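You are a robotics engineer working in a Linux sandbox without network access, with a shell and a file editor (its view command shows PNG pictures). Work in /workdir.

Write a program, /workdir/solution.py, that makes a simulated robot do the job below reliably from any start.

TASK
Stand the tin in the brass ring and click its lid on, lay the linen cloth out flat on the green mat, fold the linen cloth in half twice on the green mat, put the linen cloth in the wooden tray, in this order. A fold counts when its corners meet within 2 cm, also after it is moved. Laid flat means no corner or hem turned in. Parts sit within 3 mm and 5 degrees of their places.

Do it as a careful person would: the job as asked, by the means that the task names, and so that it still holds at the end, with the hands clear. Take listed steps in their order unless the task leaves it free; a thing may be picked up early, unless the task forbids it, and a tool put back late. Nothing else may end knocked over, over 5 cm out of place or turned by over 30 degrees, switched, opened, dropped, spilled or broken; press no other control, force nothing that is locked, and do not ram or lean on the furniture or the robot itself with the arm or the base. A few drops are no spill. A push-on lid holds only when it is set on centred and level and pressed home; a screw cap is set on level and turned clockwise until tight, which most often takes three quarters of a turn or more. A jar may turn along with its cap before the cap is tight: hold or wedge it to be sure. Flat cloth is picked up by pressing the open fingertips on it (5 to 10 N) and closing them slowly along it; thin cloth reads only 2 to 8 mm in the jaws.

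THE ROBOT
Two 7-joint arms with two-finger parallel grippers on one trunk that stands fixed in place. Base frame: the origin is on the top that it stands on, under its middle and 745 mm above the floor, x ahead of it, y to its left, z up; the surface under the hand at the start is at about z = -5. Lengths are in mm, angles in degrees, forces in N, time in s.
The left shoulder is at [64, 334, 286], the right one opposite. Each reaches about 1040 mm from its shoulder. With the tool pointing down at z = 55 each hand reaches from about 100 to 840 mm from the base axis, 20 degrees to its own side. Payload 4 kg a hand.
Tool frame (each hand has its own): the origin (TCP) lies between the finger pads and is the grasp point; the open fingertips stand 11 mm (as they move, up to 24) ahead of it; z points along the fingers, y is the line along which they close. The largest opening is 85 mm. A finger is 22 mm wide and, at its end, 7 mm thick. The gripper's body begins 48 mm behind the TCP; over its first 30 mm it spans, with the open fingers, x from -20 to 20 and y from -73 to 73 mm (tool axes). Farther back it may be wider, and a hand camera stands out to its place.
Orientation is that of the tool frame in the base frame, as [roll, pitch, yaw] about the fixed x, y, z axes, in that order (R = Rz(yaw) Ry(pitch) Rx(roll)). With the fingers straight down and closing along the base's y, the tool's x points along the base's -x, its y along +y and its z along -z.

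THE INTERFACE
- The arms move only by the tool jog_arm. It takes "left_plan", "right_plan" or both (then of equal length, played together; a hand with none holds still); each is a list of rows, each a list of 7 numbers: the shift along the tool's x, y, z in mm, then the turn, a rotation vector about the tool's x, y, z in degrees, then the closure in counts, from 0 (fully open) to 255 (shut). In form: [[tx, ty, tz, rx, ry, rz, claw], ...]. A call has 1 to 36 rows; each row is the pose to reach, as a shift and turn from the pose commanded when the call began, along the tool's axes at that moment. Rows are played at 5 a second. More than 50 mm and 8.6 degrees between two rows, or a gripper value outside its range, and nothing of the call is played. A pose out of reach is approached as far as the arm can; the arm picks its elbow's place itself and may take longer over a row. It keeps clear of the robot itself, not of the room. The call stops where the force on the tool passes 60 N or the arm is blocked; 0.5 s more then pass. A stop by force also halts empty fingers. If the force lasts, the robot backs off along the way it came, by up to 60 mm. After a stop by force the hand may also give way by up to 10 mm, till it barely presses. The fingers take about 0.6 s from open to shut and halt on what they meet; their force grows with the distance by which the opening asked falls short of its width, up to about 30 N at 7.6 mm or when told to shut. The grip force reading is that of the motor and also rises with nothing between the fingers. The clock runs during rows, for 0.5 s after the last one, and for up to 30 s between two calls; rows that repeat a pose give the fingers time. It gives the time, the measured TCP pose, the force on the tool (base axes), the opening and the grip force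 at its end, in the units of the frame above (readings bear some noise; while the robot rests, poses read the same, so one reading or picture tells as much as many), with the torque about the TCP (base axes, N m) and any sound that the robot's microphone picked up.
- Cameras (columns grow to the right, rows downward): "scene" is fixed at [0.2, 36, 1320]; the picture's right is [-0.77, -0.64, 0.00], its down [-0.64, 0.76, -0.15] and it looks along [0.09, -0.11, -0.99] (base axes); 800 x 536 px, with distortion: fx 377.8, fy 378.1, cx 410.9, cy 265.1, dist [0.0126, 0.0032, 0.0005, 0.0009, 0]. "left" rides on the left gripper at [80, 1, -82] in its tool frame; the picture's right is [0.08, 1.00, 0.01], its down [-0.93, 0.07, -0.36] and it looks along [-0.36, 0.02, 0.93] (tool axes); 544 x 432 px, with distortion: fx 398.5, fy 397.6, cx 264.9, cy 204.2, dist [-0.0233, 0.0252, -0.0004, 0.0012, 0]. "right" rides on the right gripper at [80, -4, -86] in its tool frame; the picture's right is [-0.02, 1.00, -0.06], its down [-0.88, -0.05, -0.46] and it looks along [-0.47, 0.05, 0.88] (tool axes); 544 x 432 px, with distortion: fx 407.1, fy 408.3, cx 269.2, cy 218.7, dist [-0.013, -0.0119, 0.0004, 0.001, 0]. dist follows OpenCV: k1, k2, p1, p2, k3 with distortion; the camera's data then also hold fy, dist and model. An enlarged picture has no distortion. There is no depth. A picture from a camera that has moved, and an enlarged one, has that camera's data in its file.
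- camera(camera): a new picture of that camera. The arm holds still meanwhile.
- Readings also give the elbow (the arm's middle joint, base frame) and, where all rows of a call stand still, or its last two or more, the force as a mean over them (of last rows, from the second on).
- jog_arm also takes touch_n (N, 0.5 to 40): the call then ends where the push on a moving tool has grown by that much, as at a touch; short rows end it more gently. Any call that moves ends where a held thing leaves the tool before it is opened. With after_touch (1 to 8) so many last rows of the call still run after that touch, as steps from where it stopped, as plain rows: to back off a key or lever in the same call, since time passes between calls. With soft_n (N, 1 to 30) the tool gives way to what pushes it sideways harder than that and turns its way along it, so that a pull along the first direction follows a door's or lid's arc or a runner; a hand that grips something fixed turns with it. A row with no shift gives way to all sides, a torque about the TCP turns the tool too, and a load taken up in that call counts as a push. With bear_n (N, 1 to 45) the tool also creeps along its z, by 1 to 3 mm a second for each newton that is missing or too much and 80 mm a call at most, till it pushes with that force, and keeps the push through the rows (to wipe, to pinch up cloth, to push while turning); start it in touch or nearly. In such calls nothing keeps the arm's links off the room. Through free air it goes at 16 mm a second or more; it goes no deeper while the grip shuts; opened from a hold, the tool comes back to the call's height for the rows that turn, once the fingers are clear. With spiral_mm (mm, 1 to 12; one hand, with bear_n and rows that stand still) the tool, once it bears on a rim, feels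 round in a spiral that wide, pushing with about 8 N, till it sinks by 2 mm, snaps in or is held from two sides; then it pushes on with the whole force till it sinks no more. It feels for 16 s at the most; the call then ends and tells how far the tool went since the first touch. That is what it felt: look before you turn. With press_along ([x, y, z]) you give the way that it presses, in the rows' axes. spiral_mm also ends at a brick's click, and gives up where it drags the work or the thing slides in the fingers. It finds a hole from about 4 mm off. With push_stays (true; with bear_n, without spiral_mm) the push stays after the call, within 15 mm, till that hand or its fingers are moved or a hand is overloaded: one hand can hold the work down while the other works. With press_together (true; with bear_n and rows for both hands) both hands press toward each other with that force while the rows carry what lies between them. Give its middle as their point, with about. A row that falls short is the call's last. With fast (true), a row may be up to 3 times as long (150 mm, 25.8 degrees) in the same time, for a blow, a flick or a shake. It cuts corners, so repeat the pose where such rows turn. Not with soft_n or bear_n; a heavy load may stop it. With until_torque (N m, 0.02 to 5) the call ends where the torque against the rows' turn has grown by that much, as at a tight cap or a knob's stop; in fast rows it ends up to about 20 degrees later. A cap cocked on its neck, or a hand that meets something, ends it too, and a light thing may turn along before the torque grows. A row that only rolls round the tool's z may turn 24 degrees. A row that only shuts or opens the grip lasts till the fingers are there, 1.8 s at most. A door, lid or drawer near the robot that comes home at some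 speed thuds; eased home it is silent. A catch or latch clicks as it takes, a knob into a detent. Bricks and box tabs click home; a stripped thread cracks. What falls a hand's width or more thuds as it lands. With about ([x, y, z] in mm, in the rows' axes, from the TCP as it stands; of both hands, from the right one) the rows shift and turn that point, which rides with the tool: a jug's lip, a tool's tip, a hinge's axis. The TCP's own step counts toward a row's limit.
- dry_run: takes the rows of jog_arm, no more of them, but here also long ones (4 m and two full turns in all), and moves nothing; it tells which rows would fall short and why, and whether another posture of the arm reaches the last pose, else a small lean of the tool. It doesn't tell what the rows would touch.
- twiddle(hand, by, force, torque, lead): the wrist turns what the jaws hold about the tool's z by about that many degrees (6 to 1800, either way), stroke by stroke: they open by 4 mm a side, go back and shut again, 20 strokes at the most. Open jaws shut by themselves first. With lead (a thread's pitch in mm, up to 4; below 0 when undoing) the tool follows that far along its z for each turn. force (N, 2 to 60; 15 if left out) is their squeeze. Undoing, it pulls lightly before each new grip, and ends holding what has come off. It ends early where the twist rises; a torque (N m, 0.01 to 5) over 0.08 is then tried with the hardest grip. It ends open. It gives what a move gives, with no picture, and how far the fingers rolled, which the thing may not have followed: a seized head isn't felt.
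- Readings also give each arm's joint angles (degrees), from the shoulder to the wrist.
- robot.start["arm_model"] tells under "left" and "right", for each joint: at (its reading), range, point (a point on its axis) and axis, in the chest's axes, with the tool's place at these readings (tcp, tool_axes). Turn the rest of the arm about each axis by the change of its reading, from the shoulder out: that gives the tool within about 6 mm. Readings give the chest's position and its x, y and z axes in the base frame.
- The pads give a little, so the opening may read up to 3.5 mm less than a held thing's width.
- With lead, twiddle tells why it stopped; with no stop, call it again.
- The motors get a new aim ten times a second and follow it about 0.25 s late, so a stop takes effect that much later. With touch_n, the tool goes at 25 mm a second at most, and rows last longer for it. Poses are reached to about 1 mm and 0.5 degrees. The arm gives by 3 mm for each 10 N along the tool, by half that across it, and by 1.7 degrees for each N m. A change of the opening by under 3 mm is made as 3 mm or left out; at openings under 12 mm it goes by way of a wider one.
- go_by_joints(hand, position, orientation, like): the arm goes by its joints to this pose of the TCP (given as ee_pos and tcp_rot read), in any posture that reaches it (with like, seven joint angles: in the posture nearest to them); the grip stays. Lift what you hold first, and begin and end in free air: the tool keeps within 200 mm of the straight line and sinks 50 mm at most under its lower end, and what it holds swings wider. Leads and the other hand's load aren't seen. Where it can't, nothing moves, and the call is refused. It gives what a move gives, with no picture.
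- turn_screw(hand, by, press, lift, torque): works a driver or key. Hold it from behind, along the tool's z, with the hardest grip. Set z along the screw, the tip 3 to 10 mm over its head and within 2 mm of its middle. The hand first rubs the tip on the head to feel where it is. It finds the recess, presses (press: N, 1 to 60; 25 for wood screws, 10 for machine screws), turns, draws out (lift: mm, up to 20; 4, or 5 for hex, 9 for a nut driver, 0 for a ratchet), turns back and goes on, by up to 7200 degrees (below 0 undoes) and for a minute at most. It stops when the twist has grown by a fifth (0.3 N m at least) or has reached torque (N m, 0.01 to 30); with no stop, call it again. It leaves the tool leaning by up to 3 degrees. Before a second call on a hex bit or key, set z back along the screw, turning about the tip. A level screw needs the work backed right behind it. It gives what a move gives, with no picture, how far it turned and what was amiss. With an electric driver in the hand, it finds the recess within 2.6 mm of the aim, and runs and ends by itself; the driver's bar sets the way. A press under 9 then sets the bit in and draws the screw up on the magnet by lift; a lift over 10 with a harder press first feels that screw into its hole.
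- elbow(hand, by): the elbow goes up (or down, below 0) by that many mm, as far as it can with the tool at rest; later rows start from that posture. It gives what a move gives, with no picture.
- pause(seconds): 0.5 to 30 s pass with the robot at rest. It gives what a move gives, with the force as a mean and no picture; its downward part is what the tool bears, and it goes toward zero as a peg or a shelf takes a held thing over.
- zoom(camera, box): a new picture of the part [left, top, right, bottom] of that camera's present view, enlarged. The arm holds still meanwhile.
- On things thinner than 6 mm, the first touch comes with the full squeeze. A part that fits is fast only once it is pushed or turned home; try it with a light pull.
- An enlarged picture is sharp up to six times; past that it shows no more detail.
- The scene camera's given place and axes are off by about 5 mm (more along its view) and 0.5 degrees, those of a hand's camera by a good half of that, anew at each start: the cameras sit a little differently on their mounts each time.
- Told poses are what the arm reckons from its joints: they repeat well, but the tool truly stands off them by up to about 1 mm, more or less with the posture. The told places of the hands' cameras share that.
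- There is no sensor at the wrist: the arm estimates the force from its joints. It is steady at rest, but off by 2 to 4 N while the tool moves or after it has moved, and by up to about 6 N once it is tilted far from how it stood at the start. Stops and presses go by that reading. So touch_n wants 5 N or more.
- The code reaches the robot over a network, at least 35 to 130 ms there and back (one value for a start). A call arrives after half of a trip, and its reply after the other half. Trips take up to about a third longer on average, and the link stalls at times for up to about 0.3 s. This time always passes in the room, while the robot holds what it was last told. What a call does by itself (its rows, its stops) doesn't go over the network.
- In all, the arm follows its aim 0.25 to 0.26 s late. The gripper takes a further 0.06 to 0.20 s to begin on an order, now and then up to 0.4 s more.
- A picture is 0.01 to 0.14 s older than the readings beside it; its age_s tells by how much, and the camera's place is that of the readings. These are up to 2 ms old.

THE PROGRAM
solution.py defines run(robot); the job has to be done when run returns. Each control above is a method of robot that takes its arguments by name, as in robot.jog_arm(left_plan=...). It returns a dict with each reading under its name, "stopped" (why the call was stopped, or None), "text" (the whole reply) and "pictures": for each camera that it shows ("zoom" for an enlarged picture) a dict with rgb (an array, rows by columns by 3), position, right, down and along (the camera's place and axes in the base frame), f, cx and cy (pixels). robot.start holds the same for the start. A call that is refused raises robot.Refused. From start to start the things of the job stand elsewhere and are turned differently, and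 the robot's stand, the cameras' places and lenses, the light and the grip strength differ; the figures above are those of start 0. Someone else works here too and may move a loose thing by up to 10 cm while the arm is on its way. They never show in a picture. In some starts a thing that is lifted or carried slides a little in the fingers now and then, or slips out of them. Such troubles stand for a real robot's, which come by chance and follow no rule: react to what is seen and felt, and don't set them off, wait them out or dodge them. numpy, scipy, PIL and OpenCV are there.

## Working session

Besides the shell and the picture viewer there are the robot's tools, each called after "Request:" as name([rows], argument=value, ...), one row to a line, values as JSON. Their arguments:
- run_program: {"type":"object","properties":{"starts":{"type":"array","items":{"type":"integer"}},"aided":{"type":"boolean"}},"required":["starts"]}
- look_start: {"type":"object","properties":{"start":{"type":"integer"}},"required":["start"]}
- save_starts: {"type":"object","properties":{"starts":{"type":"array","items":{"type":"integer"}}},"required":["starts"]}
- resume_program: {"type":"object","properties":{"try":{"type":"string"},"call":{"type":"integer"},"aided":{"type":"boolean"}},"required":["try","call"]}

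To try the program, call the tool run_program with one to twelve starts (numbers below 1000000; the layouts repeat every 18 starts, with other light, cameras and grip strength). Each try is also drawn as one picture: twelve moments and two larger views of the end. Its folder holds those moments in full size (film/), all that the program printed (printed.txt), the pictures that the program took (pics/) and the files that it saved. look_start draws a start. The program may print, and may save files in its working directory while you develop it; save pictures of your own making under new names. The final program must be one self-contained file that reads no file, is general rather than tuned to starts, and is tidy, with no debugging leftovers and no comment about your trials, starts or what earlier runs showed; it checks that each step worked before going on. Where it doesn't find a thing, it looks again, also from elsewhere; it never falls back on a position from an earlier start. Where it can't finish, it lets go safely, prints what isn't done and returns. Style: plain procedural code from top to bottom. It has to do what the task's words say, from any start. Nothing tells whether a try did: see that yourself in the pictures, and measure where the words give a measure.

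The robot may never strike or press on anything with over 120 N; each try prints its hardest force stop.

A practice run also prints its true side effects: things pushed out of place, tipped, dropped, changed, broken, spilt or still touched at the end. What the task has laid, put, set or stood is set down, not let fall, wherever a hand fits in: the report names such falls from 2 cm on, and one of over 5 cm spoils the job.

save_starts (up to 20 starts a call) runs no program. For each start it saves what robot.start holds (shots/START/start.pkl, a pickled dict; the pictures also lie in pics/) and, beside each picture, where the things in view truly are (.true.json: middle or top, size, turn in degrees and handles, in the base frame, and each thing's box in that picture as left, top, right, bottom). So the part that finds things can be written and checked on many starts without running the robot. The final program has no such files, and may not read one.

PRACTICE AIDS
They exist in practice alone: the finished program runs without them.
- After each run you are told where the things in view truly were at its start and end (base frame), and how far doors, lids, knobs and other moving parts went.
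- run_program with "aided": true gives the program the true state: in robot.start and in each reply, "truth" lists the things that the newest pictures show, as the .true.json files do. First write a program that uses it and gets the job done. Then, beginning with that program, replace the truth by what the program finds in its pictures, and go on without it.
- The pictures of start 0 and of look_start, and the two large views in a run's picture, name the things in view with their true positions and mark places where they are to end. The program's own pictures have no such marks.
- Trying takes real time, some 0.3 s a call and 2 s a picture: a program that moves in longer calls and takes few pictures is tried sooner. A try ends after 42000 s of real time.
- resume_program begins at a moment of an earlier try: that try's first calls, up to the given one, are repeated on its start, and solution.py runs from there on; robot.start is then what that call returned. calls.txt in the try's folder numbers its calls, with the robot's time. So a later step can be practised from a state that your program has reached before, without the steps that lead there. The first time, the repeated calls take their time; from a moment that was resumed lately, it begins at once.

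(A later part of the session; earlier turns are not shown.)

View /workdir/out/m1.png

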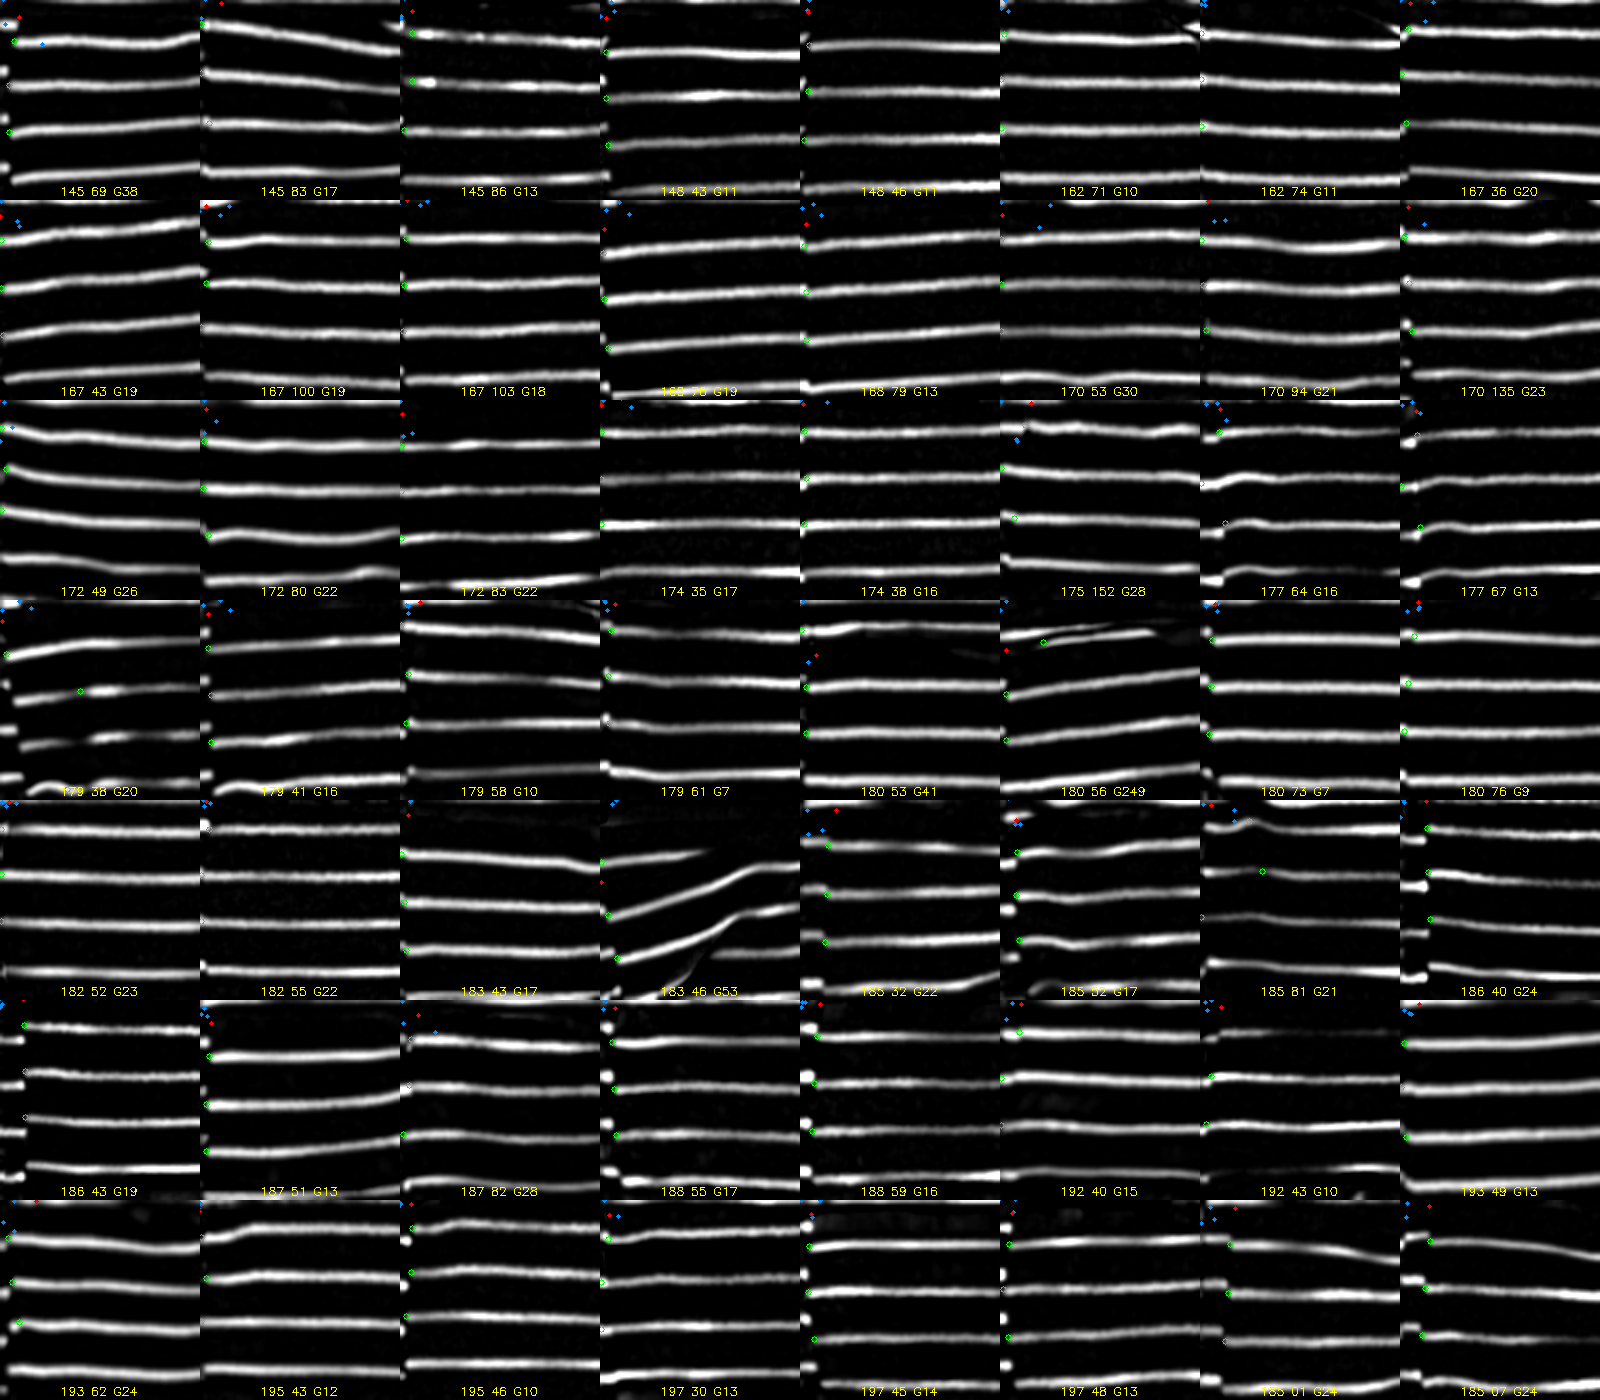

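```bash
cd /workdir && wc -l src/*.py && cat src/f_fold.py
```

```text
  270 src/a_core.py
  264 src/b_vision.py
  269 src/c_tin.py
  174 src/d_clothsee.py
  495 src/e_cloth.py
  291 src/f_fold.py
   55 src/y_run.py
   80 src/z_dev.py
 1898 total
# ---------------------------------------------------------------- folding the cloth and putting it away

OVERHANG = 22  # how far an end of the cloth is put over the table's edge, to be taken there by its faces
INSET = 21  # how far from the corners of that end the hands take it
NEAT, FAIR = (-9.5, 7.5), (-18, 10)  # how far the outline may be off after a fold, and after the cloth is moved
ARC = (.03, 30), (.2, 92), (.42, 150), (.6, 150), (.8, 98), (.94, 52), (1, 22), (1, 9)  # (share of the way, height) in a fold
FOUR_LAYERS = 2.2  # the jaws read more than this on the cloth folded twice


def finger_pose(xy, height, yaw, opening, tilt, splay):
    """The pose with the front fingertip at xy. Tilt points the fingers to the rear, splay points them to the tray."""
    q = np.array([0, 0, 0, yaw, 0, 0, claw(opening)], float)
    pads = Rotation.from_euler('ZX', [yaw, tilt], degrees=True)
    axes = (pads * Rotation.from_euler('Y', splay, degrees=True)).as_matrix() @ np.diag([-1., 1., -1.])
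    turned, q[4:6] = yaw_and_lean(axes)
    q[3] += wrap(turned - yaw)
    q[:3] = (lifted(xy, S['z0'] + height) + pads.apply([0, opening / 2, 11 * np.sin(np.radians(splay))])
             - axes[:, 2] * tip_ahead(opening))
    return q


def near_enough(hand, *poses):
    return all((joints := posture(hand, q)) is not None and joints[3] > 19 and joints[5] < 111 for q in poses)


def play_rows(rows):
    if play({hand: [row[hand] for row in rows] for hand in HANDS}):
        raise Mishap('a move with the cloth was stopped')


def ends_of(corners):
    """The rear and the front corners, the left one first in each pair."""
    order = corners[np.argsort(corners @ S['v'])]
    return [two[np.argsort(-two @ S['u'])] for two in (order[:2], order[2:])]


def folded_ends(cloth, square, allowed):
    """The ends of the folded cloth. Layers that do not cover each other show in the size and shape of its outline."""
    if cloth is None:
        raise Mishap('the folded cloth was not found')
    corners, wavy, blunt = four_sides(cloth)
    rear, front = ends_of(corners)
    sizes = side_lengths(corners) if square else np.array([length(left - right) for left, right in (rear, front)])
    excess = sizes - S['side'] / 2
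    log('NOTE', 'excess', excess.round(), 'wavy %.0f blunt %.0f' % (wavy, blunt.max()), 'gap', log_gap(square))
    if excess.min() < allowed[0] or max(excess.max(), wavy + 2, blunt.max() + 1) > allowed[1]:
        raise Mishap('the folded cloth\'s corners do not meet')
    return rear, front


def overhangs_of(cloth, rear, front, depth):
    """How far the folded cloth reaches beyond the table where each hand will take it, as seen and as its depth tells."""
    places = [spot(corner @ S['u'] - SIDE[hand] * INSET, S['table edge'] + OVERHANG) for hand, corner in zip(HANDS, front)]
    seen = np.array([OVERHANG + hem_beyond(cloth['picture'], xy, S['v'], 22) for xy in places])
    told = rear @ S['v'] + depth - S['front'] - S['table edge']
    overhangs = told + np.clip(seen - told, -8, 8) / 2
    log('overhangs', dict(zip(HANDS, overhangs.round(1))), seen, told)
    return np.where(front @ S['v'] > S['front'] - 9, overhangs, 0)


def scoop_poses(along, overhang, tilt, splay):
    """The poses by which the front finger gets below an overhanging end, those that shut the jaws, and where they do.

    A hand that can lie flat enough reaches in under the end. A steeper one pins the cloth with its rear finger and
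    turns the end up against it with the front one, easing off once so that the hem cannot jam across the jaws.
    """
    def at(out, height, opening):
        return finger_pose(spot(along, S['table edge'] + out), height, heading(S['u']), opening, tilt, splay)

    cos, sin = way(tilt)
    if tilt < 38:
        flap = np.interp(tilt, [20, 30], [36, 29])
        pin, wide, touching = overhang - flap, (flap + 10) / cos, (flap - 3) / cos
        below, shutting = ([at(pin + w * cos, np.interp(w, [13, touching - 10, touching], [6, 8, 3]) - w * sin, w) for w in part]
                           for part in (np.linspace(wide, touching + 4, 3), (*np.linspace(touching, 13, 6), 20, 20, 16, 13, 0, 0)))
    else:
        wide, pin = 85 if tilt < 45 else 70, np.interp(tilt, [30, 55], [overhang - 26, 4])
        level, last = np.interp(tilt, [30, 55], [4 + 11 * abs(way(splay)[1]), 0]), max(4 - pin, 0) / cos
        below = [at(out, -32, wide) for out in (overhang + 10, 4)] + [at(4, level - last * sin, wide)]
        shutting = [at(pin + min(w, last) * cos, level - min(w, last) * sin, w)
                    for w in (*np.linspace(wide, 29, 6), 25, 21, 17, 13, 0, 0)]
    return [at(overhang + 12 - 60 * cos, 110, wide), at(overhang + 11, 25, wide)] + below, shutting, pin


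def edge_tilt(hand, along, overhang, splay):
    """The flattest tilt with which the hand can work at the table's edge."""
    for tilt in range(66 if hand == 'left' else 26, 7, -1):
        around, shutting, _ = scoop_poses(along, overhang, tilt, splay)
        if near_enough(hand, *around, *shutting):
            break
    return tilt


def take_at_edge(front, overhangs, splays):
    """Take all layers of the overhanging end near its two corners.

    Returns for each hand where it holds the cloth, its tilt, and the length of the flap that reaches into its jaws.
    """
    places = {hand: corner @ S['u'] - SIDE[hand] * INSET for hand, corner in zip(HANDS, front)}
    overhangs = dict(zip(HANDS, overhangs))
    tilts = {hand: edge_tilt(hand, places[hand], overhangs[hand], splays[hand]) for hand in HANDS}
    plans = {hand: scoop_poses(places[hand], overhangs[hand], tilts[hand], splays[hand]) for hand in HANDS}
    around = [dict(zip(HANDS, both)) for both in zip(plans['left'][0], plans['right'][0])]
    log('tilts', tilts, splays)
    jump('right', around[0]['right'])
    jump('left', changed(around[0]['left'], around[0]['left'][:2] + S['u'] * 30))
    if play(in_step(around, 10, 7)):
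        raise Mishap('the way round the table\'s edge was blocked')
    log_hand('under'); log_peek('right'); log_peek('left')
    if play({'left': plans['left'][1], 'right': [around[-1]['right']] * 10 + plans['right'][1]}):
        raise Mishap('the jaws were stopped at the table\'s edge')
    log_hand('taken'); log_peek('right'); log_peek('left')
    check_held()
    return ({hand: spot(places[hand], S['table edge'] + plans[hand][2]) for hand in HANDS}, tilts,
            {hand: overhangs[hand] - plans[hand][2] for hand in HANDS})


def toward_right_foot(along):
    """How much (-1 to 1) the right hand's work at the table's edge should give way along the mat for its reach."""
    off = FOOT['right'] - spot(along, 0)
    return np.clip(off @ S['u'] / 120, -1, 1) * np.interp(-off @ S['v'], [560, 615], [0, 1])


def fold_once(corners):
    """Lift the cloth by the middles of two opposite hems and lay it across the mat, one end over the table's edge."""
    middles = (corners + np.roll(corners, -1, 0)) / 2
    left, right = middles[np.argmax(middles @ S['u']) - np.array([0, 2])]
    axis, span = heading(left - right), length(left - right) - 26
    middle = (left + right) / 2 + way(axis + 90) * 3.5  # the half that comes to lie underneath loses a little in the fold
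    axis, turns = heading(S['u']) + wrap(axis - heading(S['u'])), (0, 180)
    goals = {hand: q for hand, turn in zip(HANDS, turns)
             for q in pinch_poses(hand, middle + SIDE[hand] * way(axis) * span / 2, axis) if abs(q[3] - axis - turn) < 1}
    if len(goals) < 2:
        raise Mishap('the middles of the hems are out of reach')
    pinch(goals)
    half, along = S['side'] / 2, S['work'] - 84 + 55 * toward_right_foot(S['work'] - 35)
    less = np.interp(edge_tilt('right', along, OVERHANG, 0), [20, 26], [8, 6])  # a steep hand misses an end that droops
    rest = spot(along, S['table edge'] + OVERHANG - less - half)
    across = heading(S['u']) - 90 - np.degrees(less / half)
    air = rest + way(across + 90) * 215 + S['v'] * 25

    def at(xy, angle, height):
        return pair(xy, angle, span - 2, height, turns)

    carry([at(middle, axis, 30), at(middle, axis, half + 15)], 25)
    check_held()
    carry([at(middle + (air - middle) * t, axis + (across - axis) * t, half + 15) for t in np.linspace(0, 1, 9)], 25)
    carry([at(rest + (air - rest) * t, across, height) for t, height in ((.86, half - 25), (.23, 25), (.12, 8), (0, 6))], 18)
    check_held()
    log_hand('laid')
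    let_go(across)
    log('FOLD1')
    cloth = look_at_cloth(rest + S['u'] * 65 + S['v'] * 15, 500)
    rear, front = folded_ends(cloth, False, NEAT)
    return rear, front, overhangs_of(cloth, rear, front, S['side'])


def fold_again(rear, front, overhangs):
    """Take both layers of the overhanging end by its corners and lay it on the other end."""
    half, square, give = S['side'] / 2, heading(S['u']), min(toward_right_foot(front[1] @ S['u']), 0)
    splays = {'left': 14 - 16 * give, 'right': 10 * give}
    while splays['left'] < 42 and edge_tilt('left', front[0] @ S['u'] - INSET, overhangs[0], splays['left']) < 45:
        splays['left'] += 1
    if np.abs(overhangs - OVERHANG + [0, 4]).max() > 10:
        raise Mishap('the end of the cloth does not lie at the table\'s edge')
    held, tilts, flaps = take_at_edge(front, overhangs, splays)
    turn = wrap(heading(front.mean(0) - rear.mean(0)) + 90 - square)
    leftward, forward = way(square + turn), way(square + turn - 90)
    hems = {hand: corner - leftward * SIDE[hand] * INSET for hand, corner in zip(HANDS, rear)}
    goal = {hand: hems[hand] + leftward * 3 + forward * (flaps[hand] + 11 + 1.5 * SIDE[hand]) for hand in HANDS}

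    def one(hand, t, height, opening, last_tilt):
        return finger_pose(held[hand] + (goal[hand] - held[hand]) * t, height, square + turn * t, opening,
                           np.interp(t, [0, .6], [tilts[hand], last_tilt]), splays[hand])

    last = {hand: next((tilt for tilt in range(0, 24, 2) if usable(hand, one(hand, 1.04, 9, 34, tilt))), 24) for hand in HANDS}

    def at(t, height, opening=0):
        return {hand: one(hand, t, min(height, half - 5 - flaps[hand]), opening, last[hand]) for hand in HANDS}

    carry([at(t, height) for t, height in ARC], 16)
    log_hand('over'); log_peek('right'); log_peek('left')
    check_held()
    play_rows([at(1, 9, w) for w in (13, 20, 27, 34)] + [at(1 + k / 60, 12 + 3 * k, 34) for k in range(6)])  # tips the flaps over
    lift_off()
    log('FOLD2', last)
    cloth = look_at_cloth(rear.mean(0) + S['v'] * half / 2, 380)
    log_corner(cloth, S['u'] - S['v'], 'two')
    rear, front = folded_ends(cloth, True, NEAT)
    if stripe_order(cloth, grown(cloth['mask'], -10)) < .65 * S['stripe order']:
        raise Mishap('a layer of the cloth was left behind in the fold')
    return rear, front


def slide_to_edge(rear, front):
    """Slide the folded cloth under the left hand's open fingertips through a quarter turn, until its open side overhangs.

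    Returns the corners at the mat's edge and how far the cloth overhangs at each.
    """
    half, middle, last = S['side'] / 2, (rear + front).mean(0) / 2, heading(S['u']) - 90
    first = last + 90 + wrap(heading(front[0] - rear[0]) - last)
    along = middle @ S['u'] + 40 - 60 * min(toward_right_foot(front[1] @ S['u']), 0)
    goal = spot(along, S['table edge'] + OVERHANG - half / 2)

    def at(t, height=0):
        angle = first + (last - first) * min(1, 1.3 * t)
        return hold_pose('left', middle + (goal - middle) * t + way(angle) * 30, height, angle, 85)

    for _ in range(3):
        park('right')
        set_down({'left': at(0)})
        level = pose('left')[2] - at(0)[2] - 1
        if move('left', *(at(t, level) for t in np.linspace(0, 1, 20)), step=9):
            break
        log_hand('pushed %.1f' % level, 'left')
        lift_off(['left'])
        cloth = look_at_cloth(goal, 380)
        rear, front = folded_ends(cloth, False, FAIR)
        overhangs = overhangs_of(cloth, rear, front, half)
        if np.abs(overhangs - OVERHANG).max() < 8:
            return front, overhangs
        first = last + wrap(heading(rear[0] - rear[1]) - 90 - last)
        middle = rear.mean(0) + way(first) * half / 2
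    raise Mishap('the folded cloth could not be slid to the table\'s edge')


def put_in_tray(front, overhangs):
    """Take the folded cloth by its open side, all four corners in one hand, and draw it in over the tray's rear rim."""
    half, square = S['side'] / 2, heading(S['u'])
    bay, angle, size = S['bay']
    angle = square + wrap(angle - square)
    ahead, rim = way(angle - 90), -size[1] / 2 - TRAY_WALL
    lines = {hand: bay + way(angle) * SIDE[hand] * (length(front[0] - front[1]) / 2 - INSET) for hand in HANDS}
    splays, last = {'right': min(16 * toward_right_foot(front[1] @ S['u']), 0)}, {'left': 25, 'right': 0}
    for hand in ('right', 'left'):
        splays.setdefault(hand, abs(splays['right']) + 14)
        while splays[hand] < 60 and not near_enough(hand, *(
                finger_pose(lines[hand] + ahead * out, height, angle, 0, last[hand], splays[hand])
                for out, height in ((rim - 25, half + 35), (half / 2 + 5, 45)))):
            splays[hand] += 1
    held, tilts, flaps = take_at_edge(front, overhangs, splays)
    if opening('left') < FOUR_LAYERS:
        raise Mishap('not all corners came into the jaws')

    def lifting(t, height):
        return {hand: finger_pose(held[hand] - (S['v'] * 70 + S['u'] * 90 * t) * t, height - flaps[hand], square, 0,
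                                  tilts[hand] * (1 - t) + last[hand] * t, splays[hand]) for hand in HANDS}

    def laying(out, height, bent=0, opening=0):
        return {hand: finger_pose(lines[hand] + ahead * (out + opening - bent * flaps[hand]), height - (1 - bent) * flaps[hand],
                                  angle, opening, last[hand], splays[hand]) for hand in HANDS}

    carry([lifting(.15, 55), lifting(.55, half - 10), lifting(1, half + 35)], 18)
    check_held()
    log_hand('hung'); log_peek('scene')
    carry([laying(rim - 22, half + 40)], 20)
    end = min(half / 2, size[1] / 2 - 35 + flaps['left'])
    carry([laying(rim - 22, half + 12), laying(rim + 15, half), laying(end - 30, 45, 1), laying(end, 25, 1),
           laying(end, TRAY_FLOOR + 6, 1)], 16)
    log_hand('in tray'); log_peek('left')
    check_held()
    play({hand: [laying(end + on * max(flaps[hand] - 18, 0), TRAY_FLOOR + up, 1, w)[hand]
                 for on, up, w in ((0, 6, 13), (0, 6, 17), (0, 8, 17), (.3, 14, 17), (.7, 20, 17), (1, 26, 17), (1, 48, 17))]
          for hand in HANDS})
    play(in_step([{hand: changed(hand, pose(hand)[:2] + S['u'] * 45 - S['v'] * 30, rise=90) for hand in HANDS}], 25, 7))
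    park('left')
    log('TRAY'); log_tag('bay')
    cloth = find_cloth_in_bay(look_at(bay, 360))
    log_cloth(cloth)
    log_corner(cloth, S['u'] + S['v'], 'tray')
    folded_ends(cloth, True, FAIR)
    if cloth['hidden'].mean() > .2:
        raise Mishap('the cloth lies on the tray\'s rim')


def fold_flat(corners):
    front, overhangs = slide_to_edge(*fold_again(*fold_once(corners)))
    survey_tray('lid on the tin')
    put_in_tray(front, overhangs)


def fold_and_put_away():
    for _ in range(12):
        try:
            return fold_flat(lay_flat())
        except Mishap as mishap:
            log('MISHAP', mishap)
            put_down()
    raise GiveUp('the cloth could not be folded and put away neatly')
```

```bash
cd /workdir && cat src/d_clothsee.py && cat dev/t43.py
```

```text
# ---------------------------------------------------------------- seeing the cloth

def circle(middle, radius, z):
    return lifted(np.asarray(middle) + radius * way(np.arange(0, 360, 20)), z)


def open_mat(view):
    """The cells of a plan view in which nothing but the mat or the cloth can show."""
    z0, picture = S['z0'], view['picture']
    free = covered(view, [spot(along, out) for along in (S['end'], S['far end']) for out in (0, S['back'] - S['front'])])
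    tray = corners_of(*S['tray'])
    hiding = [[lifted(tray, z0), lifted(tray, z0 + TRAY_RIM + 2)],
              [circle([0, 0], 58, z0), circle([-60, 0], 58, z0), circle([10, 0], 62, z0 + 90), circle([-30, 0], 40, 350)]]
    hiding += [[circle(foot, 76, z0), circle(foot, 62, 330)] for foot in FOOT.values()]
    for body in hiding:
        free &= ~covered(view, shadow(picture, np.vstack(body), z0))
    return grown(free & view['seen'], -4)


def find_stripes(picture, middle, contrast):
    """Points on the cloth's blue stripes, wherever it lies, or None."""
    view = plan_view(picture, middle, 400, S['z0'] + 12)
    blue = blur(view['colour'][..., 2] - view['colour'][..., 0], 1)
    light = view['colour'][..., 2]
    thin = cv2.morphologyEx(blue, cv2.MORPH_TOPHAT, cv2.getStructuringElement(cv2.MORPH_ELLIPSE, (13, 13)))
    dark = cv2.morphologyEx(view['colour'][..., 0], cv2.MORPH_BLACKHAT, np.ones((13, 13)))
    stripes = grown(view['seen'], -8) & (np.minimum(thin, dark) > contrast) & (light > np.median(light[view['seen']]) + .05)
    stripes &= cv2.morphologyEx(light, cv2.MORPH_BLACKHAT, np.ones((13, 13))) < 2 * thin
    density = blur(stripes, 35)
    if density.max() < .02:
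        return None
    labels = ndimage.label(grown(stripes & (blur(stripes, 5) > .12), 22))[0]
    return view['grid'][stripes & (labels == np.argmax(np.bincount(labels[stripes])[1:]) + 1)]


def mat_view(picture, earlier=None):
    """A plan view of the place of work. A further picture only fills in what the earlier view did not show."""
    view = plan_view(picture, spot(S['work'], -175), 400, S['z0'] + 2)
    view['free'] = open_mat(view)
    if earlier is not None:
        cast = np.median((earlier['colour'] - view['colour'])[earlier['free'] & view['free']], axis=0)
        view['colour'] = np.where(earlier['free'][..., None], earlier['colour'], view['colour'] + cast)
        view.update(picture=earlier['picture'], seen=view['seen'] | earlier['seen'], free=view['free'] | earlier['free'])
    return view


def find_cloth(view):
    """The cloth's shape where it lies on the open mat, or None."""
    free = view['free']
    green = blur(view['colour'] @ GREEN, .6)
    top = np.percentile(green[free], 90)
    values, cut = np.clip(green[free], top - .45, top), top - .12
    for _ in range(8):
        if not (values < cut).any():
            return None
        cut = (np.median(values[values < cut]) + np.median(values[values >= cut])) / 2
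    pale = grown(grown(free & (green < cut), -2), 2)
    core = largest(grown(pale, -7))
    if core.sum() < 3000:
        return None
    mask = ndimage.binary_fill_holes(largest(pale & grown(core, 30)))
    red = view['colour'][..., 0]
    if np.median(red[mask & ~grown(mask, -9)]) - np.median(red[free & grown(mask, 9) & ~mask]) < .2:
        return None
    edge = outline(view, mask)
    blue = blur(view['colour'][..., 2] - view['colour'][..., 0], 1.2)
    slope = (cv2.Sobel(blue, cv2.CV_32F, 1, 0) + 1j * cv2.Sobel(blue, cv2.CV_32F, 0, 1)) * grown(mask, -4)
    cloth = dict(view, mask=mask, edge=edge, hidden=~grown(free, -3)[cells(view, edge)],
                 middle=view['grid'][mask].mean(0), stripes=-slope ** 2)
    stripes = (blur(cloth['stripes'].real, 10) + 1j * blur(cloth['stripes'].imag, 10))[cells(view, edge)]
    along = (np.roll(edge, -10, 0) - np.roll(edge, 10, 0)) @ [1, 1j]
    cloth['with the weave'] = np.exp(-(wrap(np.degrees(np.angle(along) - np.angle(stripes) / 2), 90) / 12) ** 2 / 2)
    cloth['tips'] = find_tips(cloth)
    return cloth


def find_cloth_in_bay(picture):
    """The cloth's outline against the wood of the tray's large bay, or None."""
    middle, angle, size = S['bay']
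    view = plan_view(picture, middle, 170, S['z0'] + TRAY_FLOOR + 3)
    bay, blue = covered(view, corners_of(middle, angle, size + 4)) & view['seen'], view['colour'][..., 2]
    wood, linen = np.percentile(blue[bay], [12, 60])
    if linen - wood < .4:
        return None
    edge = outline(view, grown(grown(bay & (blue > .35 * wood + .65 * linen), -2), 2))
    return dict(view, edge=edge, hidden=~grown(bay, -2)[cells(view, edge)])


def fit_line(points):
    """A line through points: its middle, its direction and the points' mean distance from it."""
    middle = points.mean(0)
    _, spread, axes = np.linalg.svd(points - middle, full_matrices=False)
    return middle, axes[0] * np.sign(axes[0] @ (points[-1] - points[0]) + 1e-9), spread[1] / np.sqrt(len(points))


def crossing(first, second):
    return first[0] + first[1] * cross(second[0] - first[0], second[1]) / (cross(first[1], second[1]) + 1e-9)


def stripe_order(cloth, part):
    """How far the stripes in a part of the cloth all run the same way (0 to 1)."""
    return abs(cloth['stripes'][part].sum()) / (np.abs(cloth['stripes'][part]).sum() + 1e-9)


def find_tips(cloth):
    """The points of the outline, each with a measure of how much it looks like one of the cloth's own corners."""
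    edge, count = cloth['edge'], len(cloth['edge'])

    def bend(near, far):
        before, after = np.roll(edge, near, 0) - np.roll(edge, far, 0), np.roll(edge, -far, 0) - np.roll(edge, -near, 0)
        return np.degrees(np.arctan2(cross(before, after), (before * after).sum(1)))

    tips = []
    for i in np.flatnonzero((bend(0, 9) == ndimage.maximum_filter1d(bend(0, 9), 25, mode='wrap')) & (bend(3, 16) > 35)):
        if cloth['hidden'][(i + np.arange(-8, 9)) % count].any():
            continue
        sides = [fit_line(edge[(i + sign * np.arange(4, 34)) % count]) for sign in (1, -1)]
        angle = max((heading(sides[1][1]) - heading(sides[0][1]) + 60) % 360 - 60, 0)
        inner = edge[i] + way(heading(sides[0][1]) + angle / 2) * 12
        near = covered(cloth, circle(inner, 30, 0)[:, :2])
        order, weave = stripe_order(cloth, near), np.degrees(np.angle(cloth['stripes'][near].sum())) / 2
        skew = max(abs(wrap(heading(side[1]) - weave, 90)) for side in sides)
        blunt = length(crossing(*sides) - edge[i])
        faults = [(angle - 90) / 18, skew / 14, max(side[2] for side in sides) / 1.3, max(blunt - 2, 0) / 2.5, (1 - order) / .35]
        tips.append(dict(index=i, at=edge[i], corner=float(np.exp(-np.square(faults).sum() / 2))))
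    return tips


def four_sides(cloth):
    """The quadrangle that fits the outline: its corners, and how far the outline strays from its sides and each corner."""
    edge = cloth['edge']
    angle = cv2.minAreaRect(np.float32(edge))[2]
    ends = [np.argmax(edge @ way(angle + 45 + 90 * k)) for k in range(4)]
    runs = [edge[(a + np.arange(max((b - a) % len(edge), 20))) % len(edge)][6:-6] for a, b in zip(ends, np.roll(ends, -1))]
    lines = [fit_line(run) for run in runs]
    corners = np.array([crossing(lines[k - 1], lines[k]) for k in range(4)])
    wavy = max(np.abs(cross(run - line[0], line[1])).max() for run, line in zip(runs, lines))
    blunt = ((corners - edge[ends]) * way(angle + 45 + 90 * np.arange(4))).sum(1)
    return corners, wavy, blunt


def tips_of(cloth, corners):
    """The points of the outline that stand out farthest toward these corners."""
    return np.array([cloth['edge'][np.argmax(cloth['edge'] @ (corner - corners.mean(0)))] for corner in corners])


def side_lengths(corners):
    return np.linalg.norm(np.roll(corners, -1, 0) - corners, axis=1)


def hem_beyond(picture, point, outward, reach):
    """How far beyond a point the cloth ends, going by the step in the blue light, in which its stripes hardly show."""
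    along, out = np.arange(-12, 13.)[:, None, None], np.arange(-reach, reach, .5)
    colour, seen = sample(picture, point + along * way(heading(outward) + 90) + out[:, None] * outward, S['z0'] + 2)
    return out[(ndimage.gaussian_filter1d(colour[..., 2], 3, axis=1, order=1) * seen).sum(0).argmin()]


def look_at_cloth(aim, height):
    """The cloth on the mat as seen from above, or None. If a part of it is out of view, look there too."""
    park('left')
    log_tag('cloth')
    cloth = None
    for _ in range(3):
        cloth = find_cloth(mat_view(look_at(aim, height), cloth))
        if cloth is None:
            break
        unseen = ~grown(cloth['seen'], -9)[cells(cloth, cloth['edge'])]
        if not unseen.any():
            break
        aim = aim + unit(cloth['edge'][unseen].mean(0) - aim) * 80
    log_cloth(cloth)
    return cloth


import os; os.environ['QUIET']='1'
from lib import *
from scipy.signal import find_peaks
D=pickle.load(open('/tmp/ds.pkl','rb'))
def top_corner(cloth, corners):
    sides=np.array([unit(corners[k]-corners[0]) for k in (1,3)]); t=np.arange(0,125.)
    colour,_=sample(cloth['picture'],corners[0]+np.stack(np.meshgrid(t,t,indexing='ij'),-1)@sides,cloth['z'])
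    blue=blur(colour[...,2]-colour[...,0]*1.5,1)
    if np.abs(np.diff(blue[20:,20:],axis=1)).sum()>np.abs(np.diff(blue[20:,20:],axis=0)).sum(): blue,sides=blue.T,sides[::-1]
    T=ndimage.white_tophat(blue,(13,1))
    prof=T[:,46:54].mean(1)
    rows=find_peaks(prof,height=.3*np.percentile(prof[12:],96),distance=10)[0]; rows=rows[rows>9][:3]
    ends=[]
    for i in rows:
        track=[]; level=[]
        for j in range(70,-1,-1):
            lo=max(int(round(i))-4,0); w=T[lo:lo+9,j]; level.append(w.max()); w=np.maximum(w-.4*w.max(),1e-9); i=lo+w@np.arange(len(w))/w.sum(); track.append(i)
            if j<50 and (abs(track[-1]-track[-5]-(track[-5]-track[-17])/3)>1.5 or level[-1]<.45*np.median(level[-16:-4])): break
        ends.append((np.mean(track[-9:-4]),j+1))
    return T,np.array(ends),sides
ims=[]
for x in D:
    if x['e'][2] not in sys.argv[1].split(',') or x['e'][0].split('/')[-1]<sys.argv[2]: continue
    S.update(x['S']); cloth=x['cloth']; c=four_sides(cloth)[0]
    c=np.roll(c,-np.argmax(c@(S['u']+(-1 if x['e'][2].startswith(('two','one')) else 1)*S['v'])),0)
    T,ends,sides=top_corner(cloth,c)
    im=cv2.resize(cv2.cvtColor(np.uint8(np.clip(T/np.percentile(T,98)*230,0,255)),cv2.COLOR_GRAY2BGR),None,fx=1.6,fy=1.6)
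    Q=(shadow(cloth['picture'],x['P'],cloth['z'])-c[0])@np.linalg.inv(sides)
    for j,p in enumerate(Q): cv2.circle(im,(int(p[1]*1.6),int(p[0]*1.6)),2,(0,0,255) if j==3 else (255,140,0),-1)
    for p in ends: cv2.circle(im,(int(p[1]*1.6),int(p[0]*1.6)),3,(0,255,0),1)
    G=np.linalg.norm(x['P'][:,None]-x['P'],axis=-1).max()
    cv2.putText(im,x['label']+' G%d'%G,(60,195),0,.4,(0,255,255),1); ims.append(im)
    print(x['label'].ljust(8),'G%3d'%G,'L4',Q[3].round(),'ends',ends.round().astype(int).tolist(),'first %.0f'%(ends[0,0]-Q[3,0]) if len(ends) else '')
montage(ims[:64],8,'/workdir/out/m1.png')
```

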